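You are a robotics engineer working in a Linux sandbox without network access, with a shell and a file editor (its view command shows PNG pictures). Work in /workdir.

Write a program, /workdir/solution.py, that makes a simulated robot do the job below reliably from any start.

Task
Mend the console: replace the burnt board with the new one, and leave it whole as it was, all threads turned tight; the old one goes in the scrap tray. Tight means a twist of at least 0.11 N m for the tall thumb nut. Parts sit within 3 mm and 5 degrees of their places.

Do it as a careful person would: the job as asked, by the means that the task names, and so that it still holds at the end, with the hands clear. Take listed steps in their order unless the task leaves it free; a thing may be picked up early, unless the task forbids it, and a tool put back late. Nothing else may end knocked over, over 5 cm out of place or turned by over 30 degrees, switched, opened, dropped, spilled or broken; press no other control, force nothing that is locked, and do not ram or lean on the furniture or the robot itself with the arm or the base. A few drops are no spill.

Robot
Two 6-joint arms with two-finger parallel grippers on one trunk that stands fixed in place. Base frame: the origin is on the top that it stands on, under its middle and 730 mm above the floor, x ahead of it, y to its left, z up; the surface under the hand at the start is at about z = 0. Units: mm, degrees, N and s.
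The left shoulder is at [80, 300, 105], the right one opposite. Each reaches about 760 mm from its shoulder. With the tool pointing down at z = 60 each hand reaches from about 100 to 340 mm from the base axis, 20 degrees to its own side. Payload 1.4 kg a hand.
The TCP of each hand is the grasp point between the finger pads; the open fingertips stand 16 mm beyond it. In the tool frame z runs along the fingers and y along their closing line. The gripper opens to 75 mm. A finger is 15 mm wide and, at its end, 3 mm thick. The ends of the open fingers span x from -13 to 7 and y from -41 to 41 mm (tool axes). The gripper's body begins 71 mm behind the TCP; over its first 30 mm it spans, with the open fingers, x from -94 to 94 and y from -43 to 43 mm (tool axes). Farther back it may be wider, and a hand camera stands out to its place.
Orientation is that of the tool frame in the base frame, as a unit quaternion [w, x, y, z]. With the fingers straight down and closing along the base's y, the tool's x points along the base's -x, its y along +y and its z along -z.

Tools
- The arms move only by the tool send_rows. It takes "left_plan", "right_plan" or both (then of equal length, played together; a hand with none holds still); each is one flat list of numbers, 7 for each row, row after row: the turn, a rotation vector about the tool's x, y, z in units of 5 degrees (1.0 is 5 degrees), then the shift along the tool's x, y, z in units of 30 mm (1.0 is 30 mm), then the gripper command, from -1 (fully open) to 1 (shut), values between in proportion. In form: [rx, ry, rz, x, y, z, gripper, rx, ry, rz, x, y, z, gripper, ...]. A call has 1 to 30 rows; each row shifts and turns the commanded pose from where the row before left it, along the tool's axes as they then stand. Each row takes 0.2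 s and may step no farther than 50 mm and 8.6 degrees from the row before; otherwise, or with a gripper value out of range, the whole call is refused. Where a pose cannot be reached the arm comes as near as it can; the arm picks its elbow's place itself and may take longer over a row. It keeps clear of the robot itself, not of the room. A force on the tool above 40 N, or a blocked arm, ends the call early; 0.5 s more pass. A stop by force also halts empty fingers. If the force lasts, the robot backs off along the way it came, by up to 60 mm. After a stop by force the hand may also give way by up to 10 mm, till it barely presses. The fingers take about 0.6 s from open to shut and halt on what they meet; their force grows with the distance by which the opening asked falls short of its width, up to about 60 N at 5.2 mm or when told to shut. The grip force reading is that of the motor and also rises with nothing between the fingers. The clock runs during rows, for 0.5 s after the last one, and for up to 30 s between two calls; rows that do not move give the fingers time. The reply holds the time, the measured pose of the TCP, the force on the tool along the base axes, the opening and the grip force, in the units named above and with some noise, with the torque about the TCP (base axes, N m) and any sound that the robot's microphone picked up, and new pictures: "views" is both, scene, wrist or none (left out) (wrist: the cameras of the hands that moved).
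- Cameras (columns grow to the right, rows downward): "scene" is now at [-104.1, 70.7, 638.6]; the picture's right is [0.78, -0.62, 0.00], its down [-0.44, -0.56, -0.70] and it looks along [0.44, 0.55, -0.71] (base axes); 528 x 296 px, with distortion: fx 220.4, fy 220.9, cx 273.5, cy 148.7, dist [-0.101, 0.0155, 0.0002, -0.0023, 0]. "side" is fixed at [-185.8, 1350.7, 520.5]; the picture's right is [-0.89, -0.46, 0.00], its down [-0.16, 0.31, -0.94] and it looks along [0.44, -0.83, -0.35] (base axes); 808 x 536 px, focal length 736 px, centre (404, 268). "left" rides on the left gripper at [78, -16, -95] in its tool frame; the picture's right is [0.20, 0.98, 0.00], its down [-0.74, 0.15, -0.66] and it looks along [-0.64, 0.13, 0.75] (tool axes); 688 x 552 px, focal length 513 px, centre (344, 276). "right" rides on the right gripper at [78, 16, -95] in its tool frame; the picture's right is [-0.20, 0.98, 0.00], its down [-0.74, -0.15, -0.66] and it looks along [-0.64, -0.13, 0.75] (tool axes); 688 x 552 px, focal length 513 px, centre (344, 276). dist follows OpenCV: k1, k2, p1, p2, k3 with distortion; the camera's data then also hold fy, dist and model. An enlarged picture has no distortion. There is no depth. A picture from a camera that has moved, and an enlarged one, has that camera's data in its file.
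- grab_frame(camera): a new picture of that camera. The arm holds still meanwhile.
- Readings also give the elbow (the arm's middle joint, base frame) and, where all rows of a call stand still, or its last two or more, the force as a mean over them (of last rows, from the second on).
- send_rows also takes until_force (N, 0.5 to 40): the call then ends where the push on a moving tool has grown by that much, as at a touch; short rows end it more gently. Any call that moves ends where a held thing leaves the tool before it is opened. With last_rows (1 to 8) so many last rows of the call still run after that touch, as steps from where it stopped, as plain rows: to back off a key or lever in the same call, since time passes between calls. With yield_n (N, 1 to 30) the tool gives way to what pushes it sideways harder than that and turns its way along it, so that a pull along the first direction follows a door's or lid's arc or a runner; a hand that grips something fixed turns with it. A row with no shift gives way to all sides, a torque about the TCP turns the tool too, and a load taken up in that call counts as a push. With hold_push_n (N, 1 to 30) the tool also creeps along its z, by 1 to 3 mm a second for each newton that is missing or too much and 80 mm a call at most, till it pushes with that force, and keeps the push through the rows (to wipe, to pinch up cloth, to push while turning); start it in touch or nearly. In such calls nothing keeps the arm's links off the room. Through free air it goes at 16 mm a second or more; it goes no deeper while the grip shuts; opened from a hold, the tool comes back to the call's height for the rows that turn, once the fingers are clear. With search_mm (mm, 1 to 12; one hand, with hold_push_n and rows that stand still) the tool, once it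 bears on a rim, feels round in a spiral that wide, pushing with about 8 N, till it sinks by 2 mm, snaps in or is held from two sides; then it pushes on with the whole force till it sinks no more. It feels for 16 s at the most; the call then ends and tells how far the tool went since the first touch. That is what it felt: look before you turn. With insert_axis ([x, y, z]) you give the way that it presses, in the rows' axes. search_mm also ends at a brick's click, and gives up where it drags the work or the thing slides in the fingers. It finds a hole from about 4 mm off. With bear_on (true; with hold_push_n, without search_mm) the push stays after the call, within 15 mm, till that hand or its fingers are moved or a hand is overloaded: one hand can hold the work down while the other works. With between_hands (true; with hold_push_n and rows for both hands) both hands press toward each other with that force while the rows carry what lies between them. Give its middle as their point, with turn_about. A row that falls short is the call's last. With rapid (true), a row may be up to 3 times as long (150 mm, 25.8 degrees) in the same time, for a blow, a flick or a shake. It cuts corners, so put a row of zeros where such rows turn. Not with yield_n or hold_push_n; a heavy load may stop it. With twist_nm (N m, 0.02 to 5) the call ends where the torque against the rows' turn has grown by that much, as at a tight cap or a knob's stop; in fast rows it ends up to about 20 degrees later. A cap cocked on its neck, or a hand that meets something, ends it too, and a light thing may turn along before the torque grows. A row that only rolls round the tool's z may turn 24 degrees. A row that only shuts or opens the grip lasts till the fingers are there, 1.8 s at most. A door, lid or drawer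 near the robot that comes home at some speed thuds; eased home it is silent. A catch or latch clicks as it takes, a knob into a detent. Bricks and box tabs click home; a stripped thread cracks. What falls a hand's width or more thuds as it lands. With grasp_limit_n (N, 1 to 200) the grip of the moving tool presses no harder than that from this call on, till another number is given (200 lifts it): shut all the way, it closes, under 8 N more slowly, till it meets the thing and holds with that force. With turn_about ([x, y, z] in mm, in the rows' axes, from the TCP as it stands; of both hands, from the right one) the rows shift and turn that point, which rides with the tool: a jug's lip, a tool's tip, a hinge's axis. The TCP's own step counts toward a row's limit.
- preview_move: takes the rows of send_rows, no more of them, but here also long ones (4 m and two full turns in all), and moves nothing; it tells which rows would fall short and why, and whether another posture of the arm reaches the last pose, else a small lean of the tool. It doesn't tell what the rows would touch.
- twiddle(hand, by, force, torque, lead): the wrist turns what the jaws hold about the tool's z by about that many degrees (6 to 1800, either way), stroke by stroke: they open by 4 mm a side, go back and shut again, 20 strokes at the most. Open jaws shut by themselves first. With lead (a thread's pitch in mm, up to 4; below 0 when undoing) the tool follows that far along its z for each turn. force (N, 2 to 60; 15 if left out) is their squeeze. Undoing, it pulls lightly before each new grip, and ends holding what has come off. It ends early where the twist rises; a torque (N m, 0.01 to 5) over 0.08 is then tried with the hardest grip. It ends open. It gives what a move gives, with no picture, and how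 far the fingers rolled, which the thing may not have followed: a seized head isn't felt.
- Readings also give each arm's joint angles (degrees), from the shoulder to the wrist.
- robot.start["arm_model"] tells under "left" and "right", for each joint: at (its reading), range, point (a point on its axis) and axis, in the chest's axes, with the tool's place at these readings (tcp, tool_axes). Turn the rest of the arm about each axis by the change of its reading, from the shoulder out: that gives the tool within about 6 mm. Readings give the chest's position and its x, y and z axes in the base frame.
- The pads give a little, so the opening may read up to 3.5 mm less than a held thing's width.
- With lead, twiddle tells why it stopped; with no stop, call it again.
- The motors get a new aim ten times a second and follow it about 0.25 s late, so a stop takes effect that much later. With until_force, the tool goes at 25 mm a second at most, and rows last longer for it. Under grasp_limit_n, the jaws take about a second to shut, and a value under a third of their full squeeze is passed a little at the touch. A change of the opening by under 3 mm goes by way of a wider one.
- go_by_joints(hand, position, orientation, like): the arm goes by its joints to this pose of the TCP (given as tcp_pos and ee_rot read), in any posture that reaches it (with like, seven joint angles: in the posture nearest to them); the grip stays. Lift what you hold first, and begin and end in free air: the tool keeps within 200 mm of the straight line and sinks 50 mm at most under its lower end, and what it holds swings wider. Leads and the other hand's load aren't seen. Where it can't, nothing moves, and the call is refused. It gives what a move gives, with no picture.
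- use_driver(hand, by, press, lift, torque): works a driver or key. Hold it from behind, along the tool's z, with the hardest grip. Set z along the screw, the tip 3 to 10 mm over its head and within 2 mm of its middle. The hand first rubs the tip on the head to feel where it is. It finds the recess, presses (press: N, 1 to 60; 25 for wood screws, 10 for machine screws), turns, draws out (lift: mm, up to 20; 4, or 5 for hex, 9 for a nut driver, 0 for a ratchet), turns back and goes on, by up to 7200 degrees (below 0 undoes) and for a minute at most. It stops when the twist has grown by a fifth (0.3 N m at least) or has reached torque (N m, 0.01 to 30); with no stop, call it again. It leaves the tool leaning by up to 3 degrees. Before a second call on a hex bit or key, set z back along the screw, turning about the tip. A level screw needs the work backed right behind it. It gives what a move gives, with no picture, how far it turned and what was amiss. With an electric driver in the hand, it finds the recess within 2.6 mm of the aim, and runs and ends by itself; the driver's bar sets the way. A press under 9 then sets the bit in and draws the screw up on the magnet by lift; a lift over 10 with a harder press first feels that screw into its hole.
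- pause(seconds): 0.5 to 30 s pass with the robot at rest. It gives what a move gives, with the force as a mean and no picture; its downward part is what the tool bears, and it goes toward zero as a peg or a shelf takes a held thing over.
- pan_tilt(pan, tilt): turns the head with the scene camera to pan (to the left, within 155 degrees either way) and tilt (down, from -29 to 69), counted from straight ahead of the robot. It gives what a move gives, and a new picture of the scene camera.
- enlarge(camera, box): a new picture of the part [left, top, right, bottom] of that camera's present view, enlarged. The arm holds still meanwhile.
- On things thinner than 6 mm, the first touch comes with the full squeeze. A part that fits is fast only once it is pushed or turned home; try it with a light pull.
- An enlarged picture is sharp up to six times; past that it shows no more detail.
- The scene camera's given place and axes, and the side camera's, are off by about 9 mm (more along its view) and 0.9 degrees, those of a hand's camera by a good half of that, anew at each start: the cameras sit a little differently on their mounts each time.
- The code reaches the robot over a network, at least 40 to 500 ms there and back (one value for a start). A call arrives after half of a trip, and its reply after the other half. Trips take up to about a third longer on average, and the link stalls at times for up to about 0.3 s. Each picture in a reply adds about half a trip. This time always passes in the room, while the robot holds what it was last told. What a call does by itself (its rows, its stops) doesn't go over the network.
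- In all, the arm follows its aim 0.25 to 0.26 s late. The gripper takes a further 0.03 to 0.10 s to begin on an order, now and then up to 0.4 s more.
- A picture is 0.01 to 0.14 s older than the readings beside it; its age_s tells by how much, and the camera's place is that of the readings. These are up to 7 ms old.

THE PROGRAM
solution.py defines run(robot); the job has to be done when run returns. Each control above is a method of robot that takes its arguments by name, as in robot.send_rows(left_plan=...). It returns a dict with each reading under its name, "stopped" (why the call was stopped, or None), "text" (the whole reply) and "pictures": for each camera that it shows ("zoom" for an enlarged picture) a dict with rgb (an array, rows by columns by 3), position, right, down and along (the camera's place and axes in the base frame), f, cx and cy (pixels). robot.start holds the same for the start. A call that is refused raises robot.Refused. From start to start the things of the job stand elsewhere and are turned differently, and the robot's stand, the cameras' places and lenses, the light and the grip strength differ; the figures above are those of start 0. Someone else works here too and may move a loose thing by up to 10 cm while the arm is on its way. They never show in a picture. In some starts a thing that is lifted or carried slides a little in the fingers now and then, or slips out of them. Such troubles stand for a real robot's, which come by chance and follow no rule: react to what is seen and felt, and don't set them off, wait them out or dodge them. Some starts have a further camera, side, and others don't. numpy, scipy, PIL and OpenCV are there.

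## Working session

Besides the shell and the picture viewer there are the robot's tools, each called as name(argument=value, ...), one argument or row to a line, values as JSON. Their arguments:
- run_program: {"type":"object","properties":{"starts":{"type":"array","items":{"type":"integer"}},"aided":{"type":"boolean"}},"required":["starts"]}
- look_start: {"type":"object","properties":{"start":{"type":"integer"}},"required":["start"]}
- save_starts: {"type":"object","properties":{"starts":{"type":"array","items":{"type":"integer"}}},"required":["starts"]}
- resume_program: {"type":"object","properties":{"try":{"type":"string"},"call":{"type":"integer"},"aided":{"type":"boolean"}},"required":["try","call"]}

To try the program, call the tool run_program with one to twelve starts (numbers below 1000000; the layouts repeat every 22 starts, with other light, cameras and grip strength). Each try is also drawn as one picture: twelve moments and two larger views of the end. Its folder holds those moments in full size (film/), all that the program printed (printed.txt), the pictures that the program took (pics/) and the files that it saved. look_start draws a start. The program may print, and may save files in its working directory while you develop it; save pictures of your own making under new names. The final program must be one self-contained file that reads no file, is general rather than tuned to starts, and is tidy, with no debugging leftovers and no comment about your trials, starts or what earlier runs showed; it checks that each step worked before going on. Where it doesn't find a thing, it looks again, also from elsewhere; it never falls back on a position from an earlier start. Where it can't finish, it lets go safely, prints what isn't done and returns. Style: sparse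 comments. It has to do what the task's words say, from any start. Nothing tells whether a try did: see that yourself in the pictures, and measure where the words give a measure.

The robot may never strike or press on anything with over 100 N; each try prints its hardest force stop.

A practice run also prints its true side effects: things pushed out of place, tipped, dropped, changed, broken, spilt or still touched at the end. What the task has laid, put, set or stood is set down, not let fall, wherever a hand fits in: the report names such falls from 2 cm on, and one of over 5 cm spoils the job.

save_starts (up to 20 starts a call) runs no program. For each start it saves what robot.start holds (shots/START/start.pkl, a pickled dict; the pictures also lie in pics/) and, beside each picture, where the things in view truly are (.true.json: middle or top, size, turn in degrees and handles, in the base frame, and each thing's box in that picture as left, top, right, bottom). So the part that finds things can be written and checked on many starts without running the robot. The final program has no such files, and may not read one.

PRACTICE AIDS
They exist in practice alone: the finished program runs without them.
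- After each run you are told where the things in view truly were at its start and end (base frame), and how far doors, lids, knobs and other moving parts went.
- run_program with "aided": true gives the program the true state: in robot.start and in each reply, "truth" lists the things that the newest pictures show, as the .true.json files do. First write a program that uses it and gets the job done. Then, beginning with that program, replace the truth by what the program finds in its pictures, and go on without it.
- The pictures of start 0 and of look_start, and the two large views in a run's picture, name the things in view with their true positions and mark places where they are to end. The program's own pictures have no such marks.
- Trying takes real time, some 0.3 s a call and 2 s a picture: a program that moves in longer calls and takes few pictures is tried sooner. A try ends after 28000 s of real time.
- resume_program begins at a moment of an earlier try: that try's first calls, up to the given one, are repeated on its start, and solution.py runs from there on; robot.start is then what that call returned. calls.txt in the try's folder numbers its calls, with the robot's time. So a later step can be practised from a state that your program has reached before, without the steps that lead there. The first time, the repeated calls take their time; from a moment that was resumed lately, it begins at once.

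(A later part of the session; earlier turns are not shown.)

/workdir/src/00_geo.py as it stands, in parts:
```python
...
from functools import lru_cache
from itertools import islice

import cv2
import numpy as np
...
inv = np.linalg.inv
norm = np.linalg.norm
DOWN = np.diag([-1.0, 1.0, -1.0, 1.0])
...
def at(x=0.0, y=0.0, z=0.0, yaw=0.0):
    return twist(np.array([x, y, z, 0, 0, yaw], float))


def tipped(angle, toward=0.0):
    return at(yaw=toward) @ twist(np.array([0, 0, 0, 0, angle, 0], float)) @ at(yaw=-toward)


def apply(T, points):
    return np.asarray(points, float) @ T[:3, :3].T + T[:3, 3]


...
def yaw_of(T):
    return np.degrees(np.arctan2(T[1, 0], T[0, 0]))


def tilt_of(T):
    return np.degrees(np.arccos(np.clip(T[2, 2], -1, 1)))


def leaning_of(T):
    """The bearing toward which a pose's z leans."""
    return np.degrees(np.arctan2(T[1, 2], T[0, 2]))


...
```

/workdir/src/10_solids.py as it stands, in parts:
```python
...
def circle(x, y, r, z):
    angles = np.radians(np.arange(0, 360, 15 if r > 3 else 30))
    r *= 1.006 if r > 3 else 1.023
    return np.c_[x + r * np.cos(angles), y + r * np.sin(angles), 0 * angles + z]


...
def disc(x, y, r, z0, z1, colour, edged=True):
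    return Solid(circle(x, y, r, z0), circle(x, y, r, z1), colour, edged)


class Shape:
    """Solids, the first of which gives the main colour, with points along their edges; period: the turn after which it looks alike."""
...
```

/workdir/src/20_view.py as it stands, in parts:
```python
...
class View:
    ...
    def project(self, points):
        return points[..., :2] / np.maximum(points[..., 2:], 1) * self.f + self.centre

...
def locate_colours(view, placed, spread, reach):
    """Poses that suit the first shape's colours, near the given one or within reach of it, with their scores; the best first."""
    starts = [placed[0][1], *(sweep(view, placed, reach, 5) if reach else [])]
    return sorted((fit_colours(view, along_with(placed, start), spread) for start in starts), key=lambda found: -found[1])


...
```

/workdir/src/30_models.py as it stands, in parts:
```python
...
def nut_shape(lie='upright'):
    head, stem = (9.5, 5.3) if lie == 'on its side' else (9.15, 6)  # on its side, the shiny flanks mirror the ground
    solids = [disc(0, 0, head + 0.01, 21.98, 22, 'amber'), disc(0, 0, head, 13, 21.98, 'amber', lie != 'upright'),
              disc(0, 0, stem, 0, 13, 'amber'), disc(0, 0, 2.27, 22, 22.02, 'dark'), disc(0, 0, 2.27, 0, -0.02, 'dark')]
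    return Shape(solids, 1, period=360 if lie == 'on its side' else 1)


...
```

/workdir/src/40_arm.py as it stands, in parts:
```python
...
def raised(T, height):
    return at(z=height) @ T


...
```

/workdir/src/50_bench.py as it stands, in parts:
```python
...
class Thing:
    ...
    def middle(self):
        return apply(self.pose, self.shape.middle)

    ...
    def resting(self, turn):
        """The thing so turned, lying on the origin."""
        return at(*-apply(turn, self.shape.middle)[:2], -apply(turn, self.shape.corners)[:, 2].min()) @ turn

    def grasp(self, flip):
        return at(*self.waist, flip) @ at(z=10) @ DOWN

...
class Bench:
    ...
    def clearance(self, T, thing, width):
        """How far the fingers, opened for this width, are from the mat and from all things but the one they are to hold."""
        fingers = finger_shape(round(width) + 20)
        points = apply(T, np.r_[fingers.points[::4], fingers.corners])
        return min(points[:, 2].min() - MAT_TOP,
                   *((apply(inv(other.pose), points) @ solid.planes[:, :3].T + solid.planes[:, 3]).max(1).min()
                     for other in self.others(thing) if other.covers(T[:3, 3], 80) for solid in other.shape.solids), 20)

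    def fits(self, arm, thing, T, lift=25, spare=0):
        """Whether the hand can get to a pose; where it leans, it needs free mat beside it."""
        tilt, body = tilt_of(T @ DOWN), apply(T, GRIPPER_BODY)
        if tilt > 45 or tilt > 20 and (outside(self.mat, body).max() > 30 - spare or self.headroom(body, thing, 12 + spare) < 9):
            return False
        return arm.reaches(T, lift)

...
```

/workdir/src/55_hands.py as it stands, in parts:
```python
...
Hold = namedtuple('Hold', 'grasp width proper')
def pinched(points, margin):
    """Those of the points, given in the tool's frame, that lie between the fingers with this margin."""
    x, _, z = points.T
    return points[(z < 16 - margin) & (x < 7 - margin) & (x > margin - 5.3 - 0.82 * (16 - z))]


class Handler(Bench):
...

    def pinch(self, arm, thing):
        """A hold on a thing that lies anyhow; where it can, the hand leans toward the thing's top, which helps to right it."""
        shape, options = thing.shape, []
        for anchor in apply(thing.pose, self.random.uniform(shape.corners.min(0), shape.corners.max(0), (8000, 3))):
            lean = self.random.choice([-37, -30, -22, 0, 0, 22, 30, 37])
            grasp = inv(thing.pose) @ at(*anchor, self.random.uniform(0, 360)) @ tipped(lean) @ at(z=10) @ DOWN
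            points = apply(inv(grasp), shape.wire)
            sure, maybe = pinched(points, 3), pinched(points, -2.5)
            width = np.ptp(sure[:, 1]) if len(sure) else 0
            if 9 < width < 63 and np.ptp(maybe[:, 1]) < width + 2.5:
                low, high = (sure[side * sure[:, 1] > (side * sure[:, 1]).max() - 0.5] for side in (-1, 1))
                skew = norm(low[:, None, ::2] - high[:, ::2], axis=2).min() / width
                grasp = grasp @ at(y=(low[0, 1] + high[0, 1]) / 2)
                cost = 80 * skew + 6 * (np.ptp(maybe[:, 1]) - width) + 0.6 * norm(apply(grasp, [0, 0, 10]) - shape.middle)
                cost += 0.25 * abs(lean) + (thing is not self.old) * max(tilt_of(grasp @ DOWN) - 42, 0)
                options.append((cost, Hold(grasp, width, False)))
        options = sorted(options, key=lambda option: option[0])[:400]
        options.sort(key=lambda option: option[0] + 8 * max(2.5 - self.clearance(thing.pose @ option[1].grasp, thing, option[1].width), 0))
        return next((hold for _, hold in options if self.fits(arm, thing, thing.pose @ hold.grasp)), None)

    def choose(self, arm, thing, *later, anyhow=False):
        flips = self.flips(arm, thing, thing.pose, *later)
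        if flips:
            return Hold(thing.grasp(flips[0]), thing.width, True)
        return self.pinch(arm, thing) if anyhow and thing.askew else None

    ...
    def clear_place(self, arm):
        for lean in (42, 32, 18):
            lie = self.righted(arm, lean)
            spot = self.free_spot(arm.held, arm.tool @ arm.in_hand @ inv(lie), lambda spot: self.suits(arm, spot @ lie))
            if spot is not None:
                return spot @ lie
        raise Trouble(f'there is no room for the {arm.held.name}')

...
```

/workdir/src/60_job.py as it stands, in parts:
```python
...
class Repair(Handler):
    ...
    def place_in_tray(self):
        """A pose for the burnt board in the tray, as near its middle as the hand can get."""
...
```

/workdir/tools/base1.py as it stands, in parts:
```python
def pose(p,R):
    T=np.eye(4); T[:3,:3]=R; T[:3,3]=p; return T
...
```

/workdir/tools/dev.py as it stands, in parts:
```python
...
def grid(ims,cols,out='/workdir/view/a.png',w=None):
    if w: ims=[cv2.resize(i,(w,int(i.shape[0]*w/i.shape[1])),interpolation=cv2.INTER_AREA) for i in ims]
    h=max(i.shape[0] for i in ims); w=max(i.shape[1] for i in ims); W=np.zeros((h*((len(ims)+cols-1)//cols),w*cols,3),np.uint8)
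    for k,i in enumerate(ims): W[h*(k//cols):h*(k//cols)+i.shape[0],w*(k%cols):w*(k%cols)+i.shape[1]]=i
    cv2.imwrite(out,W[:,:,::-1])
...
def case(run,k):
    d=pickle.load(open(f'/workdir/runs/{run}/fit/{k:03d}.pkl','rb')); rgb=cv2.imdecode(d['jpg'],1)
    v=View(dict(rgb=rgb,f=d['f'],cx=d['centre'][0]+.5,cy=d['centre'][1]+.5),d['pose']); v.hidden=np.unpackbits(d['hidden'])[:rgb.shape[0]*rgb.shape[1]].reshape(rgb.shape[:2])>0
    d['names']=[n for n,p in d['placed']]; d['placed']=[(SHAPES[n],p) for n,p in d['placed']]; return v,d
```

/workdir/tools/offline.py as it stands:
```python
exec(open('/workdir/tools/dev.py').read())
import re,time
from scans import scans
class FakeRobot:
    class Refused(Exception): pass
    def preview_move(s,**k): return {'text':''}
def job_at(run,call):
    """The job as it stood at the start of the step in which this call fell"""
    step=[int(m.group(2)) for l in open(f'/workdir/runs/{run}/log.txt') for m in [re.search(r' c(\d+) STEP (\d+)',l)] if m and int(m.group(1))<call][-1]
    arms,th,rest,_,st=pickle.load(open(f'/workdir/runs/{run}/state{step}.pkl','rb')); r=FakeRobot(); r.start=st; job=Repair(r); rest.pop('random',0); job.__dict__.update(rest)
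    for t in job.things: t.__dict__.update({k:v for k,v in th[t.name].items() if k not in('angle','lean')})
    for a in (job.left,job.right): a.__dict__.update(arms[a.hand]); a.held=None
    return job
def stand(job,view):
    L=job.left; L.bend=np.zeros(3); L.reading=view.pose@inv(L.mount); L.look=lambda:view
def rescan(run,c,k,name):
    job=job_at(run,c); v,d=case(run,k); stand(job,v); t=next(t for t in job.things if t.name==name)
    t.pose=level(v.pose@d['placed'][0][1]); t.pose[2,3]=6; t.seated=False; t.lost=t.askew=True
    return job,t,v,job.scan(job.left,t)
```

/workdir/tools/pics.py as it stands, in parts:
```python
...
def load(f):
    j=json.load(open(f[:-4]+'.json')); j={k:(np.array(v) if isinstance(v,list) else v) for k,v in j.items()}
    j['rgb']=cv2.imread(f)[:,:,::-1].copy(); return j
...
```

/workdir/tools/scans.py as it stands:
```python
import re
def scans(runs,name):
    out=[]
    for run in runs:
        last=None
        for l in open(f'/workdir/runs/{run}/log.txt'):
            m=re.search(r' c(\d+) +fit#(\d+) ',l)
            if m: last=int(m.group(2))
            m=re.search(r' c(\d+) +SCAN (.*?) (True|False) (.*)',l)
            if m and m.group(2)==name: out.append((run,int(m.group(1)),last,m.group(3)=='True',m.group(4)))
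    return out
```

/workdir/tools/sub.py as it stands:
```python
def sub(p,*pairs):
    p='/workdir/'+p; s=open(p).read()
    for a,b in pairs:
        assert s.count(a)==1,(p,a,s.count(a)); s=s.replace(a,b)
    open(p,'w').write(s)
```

```bash
cd /workdir; export OMP_NUM_THREADS=1; cat > /tmp/t7.py <<'E'
exec(open('/workdir/tools/offline.py').read())
C=[('025_start133',293,75),('025_start133',295,76),('025_start133',317,90),('026_start137',330,79),('026_start137',332,80),('026_start137',504,305),('026_start137',509,306),('026_start138',550,211),('026_start138',552,212),('026_start141',312,237),('026_start141',314,238),('026_start141',319,240),('026_start145',190,39),('026_start145',192,40),('026_start145',297,76),('026_start145',299,77)]
def mk(head,stem):
    return Shape([disc(0, 0, head + 0.01, 21.98, 22, 'amber'), disc(0, 0, head, 13, 21.98, 'amber'),disc(0, 0, stem, 0, 13, 'amber'), disc(0, 0, 2.27, 22, 22.02, 'dark'), disc(0, 0, 2.27, 0, -0.02, 'dark')],1)
ims=[]
for run,c,k in C:
    v,d=case(run,k); g=v.pose@d['placed'][0][1]; job=job_at(run,c); t=job.nut
    row=[]
    for j,(head,stem) in enumerate(((9.5,5.3),(9.15,5.2),(8.8,5))):
        S=mk(head,stem); g0=at(*g[:2,3],g[2,3],yaw_of(g))@t.resting(tipped(80,0))
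        r=locate_colours(v,[(S,inv(v.pose)@g0)],np.array([4,5,5,8,1.5,.1]),40)[0]
        P=v.pose@r[0]; row+=[apply(P,S.middle).round(1),round(leaning_of(P)),round(r[1],2)]
        if j==0:
            im=(255*(v.rgb/255.)**.7).astype(np.uint8).copy(); u=v.project(apply(r[0],S.middle[None]))[0].astype(int).clip(70,[618,482])
            im=cv2.resize(im[u[1]-70:u[1]+70,u[0]-70:u[0]+70],None,fx=2.5,fy=2.5,interpolation=cv2.INTER_CUBIC)
            for p in (v.project(apply(r[0],S.wire))-u+70.5)*2.5-.5: cv2.circle(im,tuple(p.round().astype(int).tolist()),0,(255,0,255),-1)
            ims.append(im)
    print(run[-3:],c,*row)
grid(ims,4)
E
python3 /tmp/t7.py
```

```text
133 293 [411.1 416.6  13.6] 76 0.89 [410.8 416.5  14.9] 78 0.89 [411.4 416.   15.5] 81 0.89
133 295 [415.5 419.1  14.3] 77 0.88 [415.8 420.2  12.3] 79 0.89 [415.3 417.5  16.4] 74 0.88
133 317 [410.2 513.7  11.7] -48 0.85 [411.7 512.4  13.9] -55 0.84 [414.  510.4  15.5] -58 0.84
137 330 [272.3 396.6   8.2] 71 0.91 [272.2 396.6   9.5] 67 0.9 [271.9 392.3  15.7] 73 0.89
137 332 [276.  397.7  12.3] 67 0.86 [275.7 396.1  13.7] 67 0.84 [275.7 395.6  14.8] 68 0.88
137 504 [265.2 322.    6.4] 64 0.9 [265.6 321.2   9.5] 66 0.89 [265.4 319.6   9.9] 72 0.84
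137 509 [271.7 319.7  12. ] 61 0.87 [271.4 319.9  11.6] 66 0.83 [272.5 321.   11.2] 69 0.87
138 550 [408.4 430.8  13.2] 105 0.91 [408.5 431.3  13. ] 107 0.94 [408.5 431.   12.3] 105 0.93
138 552 [407.7 429.9  14. ] 108 0.93 [408.1 430.   14.3] 105 0.94 [408.1 430.2  15.9] 107 0.88
141 312 [296.6 327.5  29.4] -62 0.79 [301.7 325.6  23.4] 179 0.8 [300.6 324.7  25.2] -178 0.8
141 314 [305.6 327.8  18.6] 177 0.83 [304.8 327.2  20. ] -176 0.83 [300.2 328.5  21.1] -26 0.84
141 319 [304.4 326.9  21. ] 178 0.82 [304.9 326.7  19.6] -177 0.84 [301.4 325.4  25.2] -174 0.81
145 190 [329.6 310.1  15.3] 171 0.78 [329.1 310.2  16.3] 169 0.76 [371.9 298.4  14.9] -75 0.77
145 192 [330.7 309.8  17. ] 170 0.79 [332.5 310.2  14.5] 173 0.79 [331.2 310.2  15.8] 171 0.76
145 297 [289.9 315.   11.4] 172 0.86 [289.3 315.5  12.7] 169 0.84 [287.5 315.1  16. ] 173 0.85
145 299 [292.2 315.   12.5] 173 0.87 [292.7 315.   11.4] 172 0.88 [290.3 314.8  15.2] 170 0.88
```

View /workdir/view/a.png

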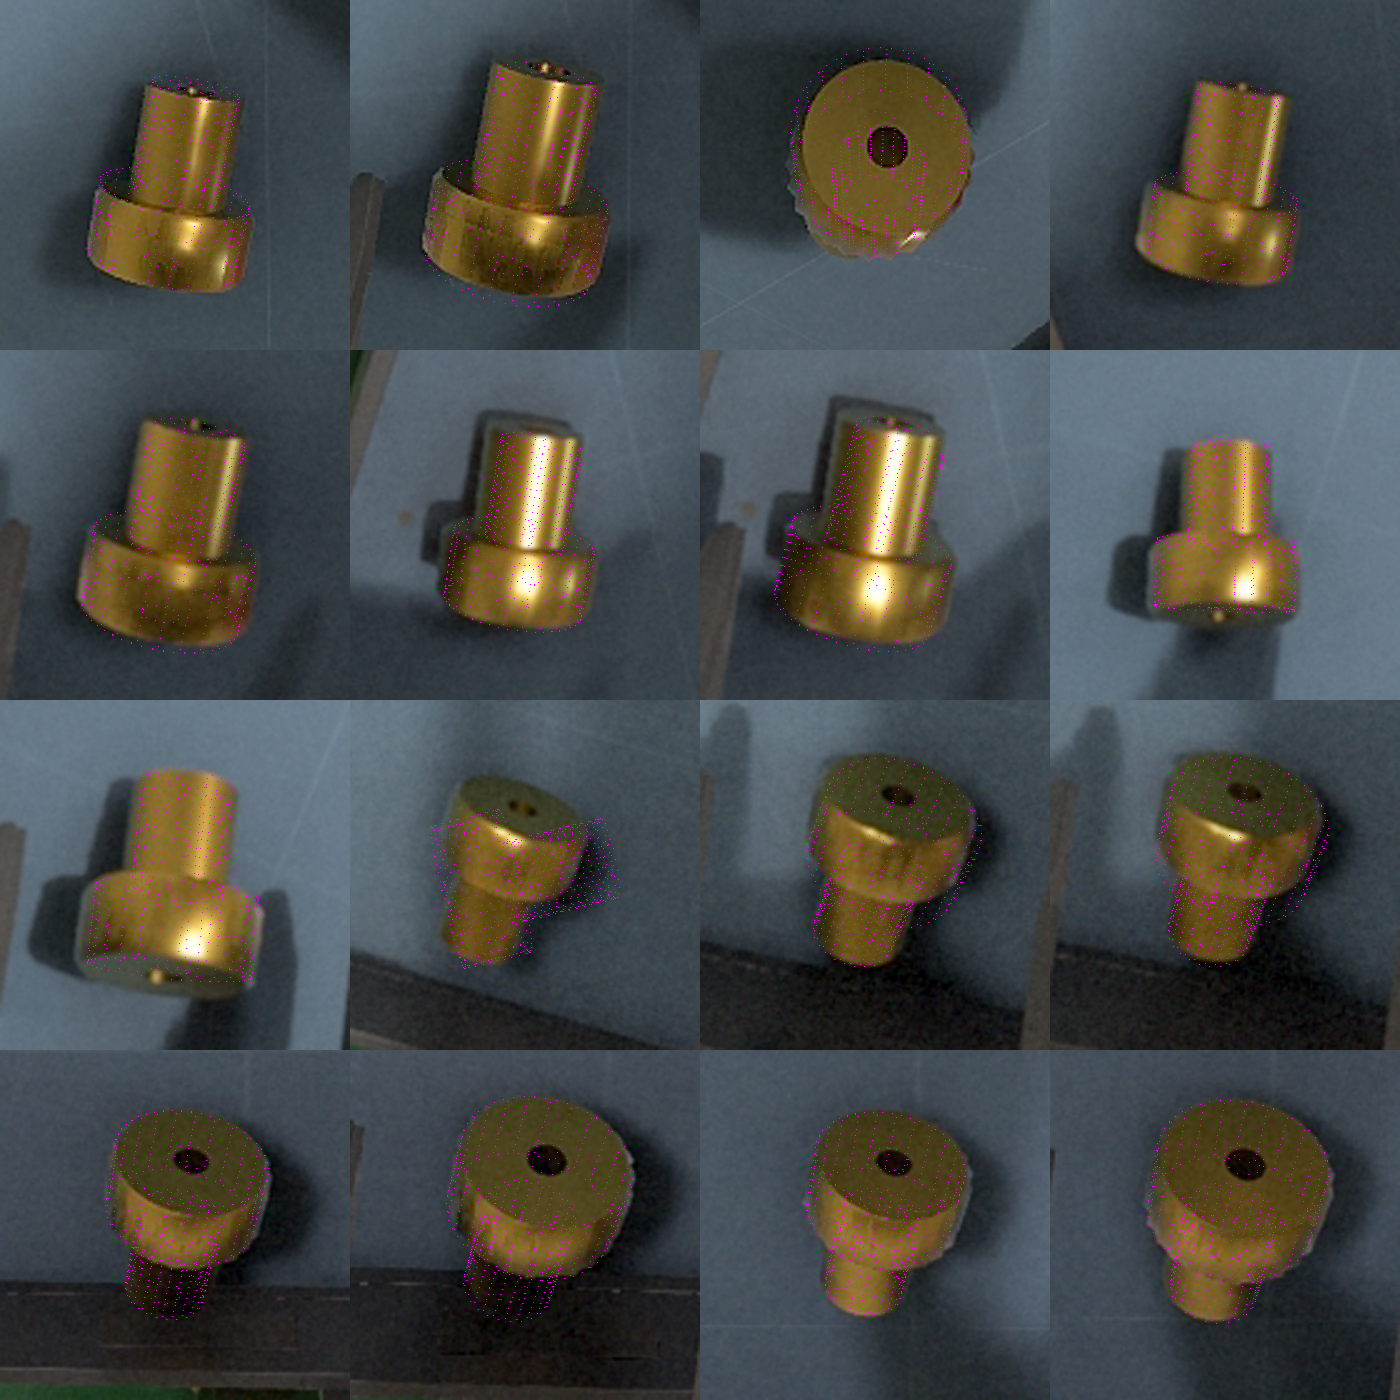

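```bash
cd /workdir; export OMP_NUM_THREADS=1; PYTHONPATH=tools python3 - <<'E'
from sub import sub
sub('src/30_models.py',("""    head, stem = (9.5, 5.3) if lie == 'on its side' else (9.15, 6)  # on its side, the shiny flanks mirror the ground
    solids = [disc(0, 0, head + 0.01, 21.98, 22, 'amber'), disc(0, 0, head, 13, 21.98, 'amber', lie != 'upright'),
""","""    stem = 5.2 if lie == 'on its side' else 6  # on its side, the shiny flanks mirror the ground
    solids = [disc(0, 0, 9.16, 21.98, 22, 'amber'), disc(0, 0, 9.15, 13, 21.98, 'amber', lie != 'upright'),
"""))
E
cat > /tmp/t8.py <<'E'
exec(open('/workdir/tools/offline.py').read())
def TP(T): return np.r_[T[:3,3],yaw_of(T@DOWN),tilt_of(T@DOWN)].round()
seen=set()
for f in sys.argv[1:]:
  for run,c,k,name,r,pose,oth in pickle.load(open(f,'rb')):
    key=(run,round(tilt_of(pose)/40),c//60)
    if not r or key in seen: continue
    seen.add(key); job=job_at(run,c); t=next(t for t in job.things if t.name==name); L=job.left; L.bend=np.zeros(3)
    for o,(n,p) in zip(job.things,oth): o.pose=p
    if name=='burnt board': job.nut.seated=False
    t.seated=False; t.askew=tilt_of(pose)>8; t0=time.time()
    h=job.choose(L,t,anyhow=True); t1=time.time()
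    print(run[-3:],c,name,f'tilt {tilt_of(pose):.0f}',end=' ')
    if not h: print('NO HOLD',f'{t1-t0:.0f}s'); continue
    print('proper' if h.proper else 'pinch',TP(t.pose@h.grasp),f'w {h.width:.0f} theta {tilt_of(h.grasp@DOWN):.0f} room {job.clearance(t.pose@h.grasp,t,h.width):.1f}',apply(h.grasp,[0,0,10]).round(),f'{t1-t0:.0f}s',end=' | ')
    L.held=t; L.in_hand=inv(h.grasp); L.reading=raised(t.pose@h.grasp,15); t.askew=not h.proper
    try:
        p=job.place_in_tray() if name=='burnt board' else job.clear_place(L)
        print(p[:3,3].round(),f'tilt {tilt_of(p):.0f} lean {tilt_of(p@h.grasp@DOWN):.0f}',f'{time.time()-t1:.0f}s',flush=True)
    except Trouble as e: print(e,f'{time.time()-t1:.0f}s',flush=True)
E
(timeout 550 python3 /tmp/t8.py /tmp/t5_thu.pkl > /tmp/o1 2>&1 &  timeout 550 python3 /tmp/t8.py /tmp/t5_bur.pkl > /tmp/o2 2>&1; wait); cat /tmp/o1 /tmp/o2
```

```text
133 291 thumb nut tilt 79 pinch [417. 419.  27.  84.  30.] w 19 theta 50 room 4.5 [-5. -1. 10.] 3s | [421. 537.   8.] tilt 18 lean 32 3s
133 315 thumb nut tilt 80 pinch [422. 512.  25. -62.  37.] w 19 theta 43 room 2.6 [-4.  0. 15.] 2s | [405. 585.   6.] tilt 1 lean 42 0s
133 340 thumb nut tilt 0 proper [445. 553.  33. -19.   0.] w 18 theta 0 room 11.0 [ 0.  0. 15.] 0s | [435. 540.   6.] tilt 0 lean 0 0s
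134 202 thumb nut tilt 180 pinch [395. 283.  36. -22.  37.] w 18 theta 143 room 2.4 [ 1. -2. 11.] 3s | [339. 362.  26.] tilt 125 lean 18 4s
135 198 thumb nut tilt 180 pinch [341. 281.  36. -14.  37.] w 18 theta 143 room 3.1 [ 0. -3. 11.] 3s | [453. 307.  26.] tilt 125 lean 18 4s
136 187 thumb nut tilt 179 pinch [321. 275.  34. -65.  37.] w 18 theta 143 room 2.4 [ 1. -1. 10.] 3s | [339.  77.  26.] tilt 125 lean 18 4s
137 187 thumb nut tilt 0 proper [280. 316.  32.  44.   0.] w 18 theta 0 room 0.5 [ 0.  0. 15.] 0s | [255. 345.   6.] tilt 0 lean 0 0s
137 328 thumb nut tilt 80 pinch [283. 399.  23.  70.  22.] w 18 theta 58 room -4.5 [-5.  0.  9.] 3s | [208. 154.   9.] tilt 26 lean 32 3s
137 372 thumb nut tilt 79 pinch [276. 325.  24.  64.  22.] w 19 theta 57 room -1.1 [-3. -0. 16.] 3s | [209. 153.   8.] tilt 15 lean 42 1s
138 183 thumb nut tilt 180 NO HOLD 3s
138 356 thumb nut tilt 180 pinch [237. -22.  49. -91.  37.] w 18 theta 143 room 3.8 [ 0.  1. 12.] 2s | [293. 472.  22.] tilt 111 lean 32 4s
138 378 thumb nut tilt 180 pinch [ 261. -104.   33.    2.   37.] w 18 theta 143 room 9.6 [-1. -0. 10.] 2s | [354. 113.  26.] tilt 125 lean 18 5s
138 434 thumb nut tilt 180 pinch [ 288. -105.   32.    4.   37.] w 18 theta 143 room 9.0 [ 2.  1. 12.] 1s | [293. 472.  22.] tilt 111 lean 32 4s
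138 504 thumb nut tilt 180 pinch [ 260. -105.   31.  -14.   37.] w 18 theta 143 room 8.3 [-0. -0. 12.] 1s | [388. 111.  26.] tilt 125 lean 18 6s
138 545 thumb nut tilt 81 pinch [414. 436.  25. 105.  37.] w 18 theta 44 room 3.1 [-7. -1. 12.] 2s | [328. 481.   7.] tilt 12 lean 32 2s
139 192 thumb nut tilt 81 pinch [293. 310.  32. 100.  30.] w 18 theta 51 room 0.8 [-6. -0. 11.] 2s | [255. 478.   7.] tilt 9 lean 42 0s
140 184 thumb nut tilt 0 proper [396. 299.  35.  19.   0.] w 18 theta 0 room 8.9 [ 0.  0. 15.] 0s | [420. 330.   6.] tilt 0 lean 0 0s
141 184 thumb nut tilt 82 pinch [298. 327.  25.   2.  37.] w 17 theta 45 room 2.2 [-7. -0. 21.] 2s | [420. 164.   6.] tilt 3 lean 42 0s
142 191 thumb nut tilt 180 pinch [293. 293.  29. -55.  37.] w 18 theta 143 room -0.0 [-3.  2. 15.] 2s | [261.  -5.  22.] tilt 111 lean 32 2s
143 192 thumb nut tilt 0 proper [293. 287.  33.   6.   0.] w 18 theta 0 room -0.3 [ 0.  0. 15.] 0s | [270. 255.   6.] tilt 0 lean 0 0s
143 321 thumb nut tilt 0 proper [272. 276.  35.  -3.   0.] w 18 theta 0 room 12.5 [ 0.  0. 15.] 0s | [270. 270.   6.] tilt 0 lean 0 0s
144 188 thumb nut tilt 180 pinch [331. 272.  35.  65.  37.] w 18 theta 143 room -0.1 [2. 1. 9.] 2s | [436. 350.  22.] tilt 111 lean 32 2s
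145 188 thumb nut tilt 80 pinch [327. 317.  26.  -9.  37.] w 19 theta 43 room 3.3 [-2. -0. 17.] 2s | [375. 570.   6.] tilt 1 lean 42 1s
145 327 thumb nut tilt 81 pinch [ 297.  311.   26. -109.   37.] w 19 theta 48 room 3.6 [-6.  0. 18.] 2s | [300. 329.   7.] tilt 6 lean 42 0s
145 360 thumb nut tilt 79 pinch [299. 316.  25. -94.  37.] w 19 theta 42 room 2.6 [-6.  1. 11.] 2s | [299. 332.   7.] tilt 10 lean 32 1s
134 245 burnt board tilt 38 pinch [342. 320.  44. -59.   0.] w 30 theta 38 room 7.4 [-4. -0. 14.] 3s | [273. 508.  22.] tilt 23 lean 15 0s
135 238 burnt board tilt 32 proper [297. 283.  42. -57.  32.] w 20 theta 0 room 0.4 [-16.  -4.  10.] 0s | [264. 524.  10.] tilt 0 lean 0 0s
135 240 burnt board tilt 32 proper [297. 284.  45. -58.  32.] w 20 theta 0 room 0.0 [-16.  -4.  10.] 0s | [264. 524.  10.] tilt 0 lean 0 0s
136 225 burnt board tilt 31 pinch [249. 406.  50. -79.   0.] w 33 theta 31 room 5.8 [-10.   9.  14.] 3s | [226. 445.  15.] tilt 16 lean 15 0s
137 229 burnt board tilt 1 proper [273. 479.  50.  80.   1.] w 20 theta 0 room 6.2 [-16.  -4.  10.] 0s | [228. 512.  10.] tilt 0 lean 0 0s
138 248 burnt board tilt 14 proper [240. 284.  46. -67.  14.] w 20 theta 0 room 6.0 [-16.  -4.  10.] 0s | [224. 461.  10.] tilt 0 lean 0 0s
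140 222 burnt board tilt 55 pinch [254. 326.  52. -81.   0.] w 40 theta 55 room 5.4 [ 4. -0.  6.] 3s | [222. 455.  29.] tilt 40 lean 15 0s
140 269 burnt board tilt 53 pinch [254. 337.  51. -79.   0.] w 30 theta 53 room 5.7 [ 1.  0. 14.] 3s | [219. 436.  29.] tilt 38 lean 15 0s
141 353 burnt board tilt 6 proper [349. 406.  56.  93.   6.] w 20 theta 0 room 5.4 [-16.  -4.  10.] 0s | [255. 446.  10.] tilt 0 lean 0 0s
142 239 burnt board tilt 29 pinch [295. 391.  41.  19.   0.] w 30 theta 29 room 11.1 [ 2.  0. 14.] 2s | [234. 505.  17.] tilt 14 lean 15 0s
142 241 burnt board tilt 29 pinch [295. 391.  40.  19.   0.] w 30 theta 29 room 10.8 [ 2. -0. 14.] 3s | [234. 505.  18.] tilt 14 lean 15 0s
143 236 burnt board tilt 12 proper [311. 420.  51. 106.  12.] w 20 theta 0 room 3.5 [-16.  -4.  10.] 0s | [231. 554.  10.] tilt 0 lean 0 0s
143 242 burnt board tilt 11 proper [310. 418.  50. 106.  11.] w 20 theta 0 room 4.0 [-16.  -4.  10.] 0s | [231. 554.  10.] tilt 0 lean 0 0s
144 224 burnt board tilt 139 pinch [332. 379.  50.  -5.   0.] w 40 theta 139 room 5.6 [4. 0. 5.] 3s | [289. 398.  40.] tilt 124 lean 15 0s
145 228 burnt board tilt 23 proper [344. 425.  34.  65.  23.] w 20 theta 0 room 4.8 [-16.  -4.  10.] 0s | [276. 501.  10.] tilt 0 lean 0 0s
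```

```bash
cd /workdir; export OMP_NUM_THREADS=1; python3 - <<'E'
s=open('src/55_hands.py').read()
a=s.index("    def pinch(self, arm, thing):"); b=s.index("    def choose(self")
s=s[:a]+'''    def pinches(self, thing, lean):
        """Holds on a thing that lies anyhow, with their costs; a hand that leans toward the thing's top helps to right it."""
        shape = thing.shape
        for anchor in apply(thing.pose, self.random.uniform(shape.corners.min(0), shape.corners.max(0), (2000, 3))):
            bearing, side = self.random.uniform(0, 360), self.random.choice([-1, 1])
            grasp = inv(thing.pose) @ at(*anchor, bearing) @ tipped(side * lean) @ at(z=10) @ DOWN
            points = apply(inv(grasp), shape.wire)
            sure, maybe = pinched(points, 3), pinched(points, -2.5)
            width = np.ptp(sure[:, 1]) if len(sure) else 0
            if 9 < width < 63 and np.ptp(maybe[:, 1]) < width + 2.5:
                low, high = (sure[side * sure[:, 1] > (side * sure[:, 1]).max() - 0.5] for side in (-1, 1))
                skew = norm(low[:, None, ::2] - high[:, ::2], axis=2).min() / width
                grasp = grasp @ at(y=(low[0, 1] + high[0, 1]) / 2)
                cost = 80 * skew + 6 * (np.ptp(maybe[:, 1]) - width) + 0.6 * norm(apply(grasp, [0, 0, 10]) - shape.middle)
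                yield cost + 0.25 * lean + (thing is not self.old) * max(tilt_of(grasp @ DOWN) - 42, 0), Hold(grasp, width, False)

    def pinch(self, arm, thing):
        options = [(cost + 8 * max(2.5 - self.clearance(thing.pose @ hold.grasp, thing, hold.width), 0), hold)
                   for lean in (0, 22, 30, 37) for cost, hold in sorted(self.pinches(thing, lean), key=itemgetter(0))[:120]]
        return next((hold for _, hold in sorted(options, key=itemgetter(0)) if self.fits(arm, thing, thing.pose @ hold.grasp)), None)

'''+s[b:]
open('src/55_hands.py','w').write(s)
s=open('src/00_geo.py').read().replace("from itertools import islice\n","from itertools import islice\nfrom operator import itemgetter\n"); open('src/00_geo.py','w').write(s)
E
grep -n "key=lambda" src/*.py
(timeout 550 python3 /tmp/t8.py /tmp/t5_thu.pkl > /tmp/o1 2>&1 &  timeout 550 python3 /tmp/t8.py /tmp/t5_bur.pkl > /tmp/o2 2>&1; wait); grep -h pinch /tmp/o1 /tmp/o2 | cut -c1-150; grep -h "NO HOLD\|Error" /tmp/o1 /tmp/o2
```

```text
src/20_view.py:260:    return sorted((fit_colours(view, along_with(placed, start), spread) for start in starts), key=lambda found: -found[1])
src/50_bench.py:193:            best[thing] = max(best[thing], self.spot_in(view, thing), key=lambda found: found[1])
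src/60_job.py:94:            poses.sort(key=lambda pose: abs(arm.roll(pose @ lie @ inv(arm.in_hand))) + 200 * abs((inv(tray.pose) @ pose)[0, 1]))
133 291 thumb nut tilt 79 pinch [417. 422.  27.  76.  22.] w 19 theta 58 room 3.9 [-4.  0. 14.] 3s | [421. 537.   8.] tilt 16 lean 42 0s
133 315 thumb nut tilt 80 pinch [422. 510.  25. -71.  37.] w 20 theta 44 room 2.7 [-4.  1. 16.] 2s | [419. 527.   7.] tilt 12 lean 32 2s
134 202 thumb nut tilt 180 pinch [397. 282.  35. -20.  37.] w 18 theta 143 room 3.5 [ 1. -3. 12.] 2s | [339. 362.  26.] tilt 125 lean 18 3s
135 198 thumb nut tilt 180 pinch [340. 280.  37.  -7.  37.] w 18 theta 143 room 3.7 [ 0. -2. 10.] 3s | [339. 377.  26.] tilt 125 lean 18 3s
136 187 thumb nut tilt 179 pinch [321. 275.  35. -68.  37.] w 18 theta 143 room 2.2 [ 1. -1.  9.] 2s | [387. 354.  26.] tilt 125 lean 18 3s
137 328 thumb nut tilt 80 pinch [283. 399.  21. 127.   0.] w 27 theta 80 room -0.6 [-3. -0. 13.] 2s | [225. 142.  10.] tilt 38 lean 42 1s
137 372 thumb nut tilt 79 pinch [276. 323.  23.  60.  22.] w 19 theta 57 room -1.4 [-1.  0. 15.] 2s | [194. 153.   8.] tilt 15 lean 42 0s
138 183 thumb nut tilt 180 pinch [ 199.  105.   28. -151.   22.] w 18 theta 158 room 4.4 [ 1. -0. 12.] 3s | [277. 484.  26.] tilt 126 lean 32 4s
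138 356 thumb nut tilt 180 pinch [236. -24.  50. -87.  37.] w 18 theta 143 room 5.5 [-0. -1. 10.] 2s | [293. 472.  22.] tilt 111 lean 32 3s
138 378 thumb nut tilt 180 pinch [ 260. -104.   31.   -1.   37.] w 18 theta 143 room 7.7 [-0. -0. 12.] 2s | [419.  96.  26.] tilt 125 lean 18 5s
138 434 thumb nut tilt 180 pinch [ 290. -104.   33.    4.   37.] w 18 theta 143 room 10.0 [ 0. -0. 11.] 2s | [293. 472.  22.] tilt 111 lean 32 3s
138 504 thumb nut tilt 180 pinch [ 260. -109.   33. -163.   37.] w 18 theta 143 room 10.6 [ 0. -0. 11.] 2s | [291. 484.  22.] tilt 111 lean 32 3s
138 545 thumb nut tilt 81 pinch [413. 442.  24. 105.  37.] w 19 theta 44 room 2.3 [-5. -1. 18.] 1s | [405. 435.   6.] tilt 2 lean 42 0s
139 192 thumb nut tilt 81 pinch [292. 311.  31.  97.  30.] w 18 theta 51 room 0.4 [-6.  0. 12.] 3s | [465. 448.   7.] tilt 9 lean 42 0s
141 184 thumb nut tilt 82 pinch [303. 327.  23.   0.  37.] w 18 theta 45 room 0.1 [-6. -0. 16.] 3s | [420. 164.   6.] tilt 3 lean 42 0s
142 191 thumb nut tilt 180 pinch [297. 285.  36.  21.  22.] w 18 theta 158 room 2.5 [-1. -2. 10.] 3s | [292. 389.  29.] tilt 140 lean 18 4s
144 188 thumb nut tilt 180 pinch [ 331.  273.   34. -108.   30.] w 18 theta 150 room 3.9 [-0.  0. 11.] 3s | [422. 350.  22.] tilt 108 lean 42 0s
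145 188 thumb nut tilt 80 pinch [330. 316.  27.  -1.  37.] w 19 theta 45 room 3.2 [-3. -1. 14.] 3s | [301. 317.   7.] tilt 13 lean 32 1s
145 327 thumb nut tilt 81 pinch [299. 318.  23. -96.  37.] w 20 theta 45 room 0.7 [-5.  2. 11.] 2s | [285. 290.   9.] tilt 27 lean 18 5s
145 360 thumb nut tilt 79 pinch [ 299.  314.   25. -104.   30.] w 20 theta 51 room 2.4 [-5.  1. 14.] 4s | [315. 281.   8.] tilt 19 lean 32 4s
134 245 burnt board tilt 38 pinch [343. 318.  45. -60.   0.] w 30 theta 38 room 6.6 [-1.  0. 14.] 3s | [273. 508.  22.] tilt 23 lean 15 0s
136 225 burnt board tilt 31 pinch [251. 398.  46.  76.   0.] w 38 theta 31 room 2.5 [-12.  15.   7.] 3s | [227. 441.  15.] tilt 16 lean 15 0s
140 222 burnt board tilt 55 pinch [255. 323.  50. -82.   0.] w 40 theta 55 room 3.3 [ 5. -0.  1.] 2s | [222. 455.  29.] tilt 40 lean 15 0s
140 269 burnt board tilt 53 pinch [256. 330.  51. -79.   0.] w 40 theta 53 room 3.6 [ 5. -0.  8.] 2s | [219. 436.  29.] tilt 38 lean 15 0s
142 239 burnt board tilt 29 pinch [286. 388.  35.  21.   0.] w 40 theta 29 room 8.9 [-3.  0.  4.] 2s | [234. 505.  17.] tilt 14 lean 15 0s
142 241 burnt board tilt 29 pinch [286. 388.  34.  21.   0.] w 40 theta 29 room 8.3 [-3.  0.  4.] 3s | [234. 505.  18.] tilt 14 lean 15 0s
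144 224 burnt board tilt 139 pinch [334. 378.  50.  -3.   0.] w 40 theta 139 room 5.6 [6. 0. 7.] 2s | [289. 398.  40.] tilt 124 lean 15 0s
```

```bash
cd /workdir; PYTHONPATH=tools python3 - <<'E'
from sub import sub
sub('src/20_view.py',("for start in starts), key=lambda found: -found[1])","for start in starts), key=itemgetter(1), reverse=True)"))
sub('src/50_bench.py',("key=lambda found: found[1])","key=itemgetter(1))"))
E
python3 tools/lint.py; tools/build.sh dev && echo "DROP+=[2,3,4,5,6,7]" >> solution.py; cp -r src /tmp/src_027
```

```text
undefined set()
attrs {'thing.lies'}
unused ['run']
lines 1709 longest 141
```

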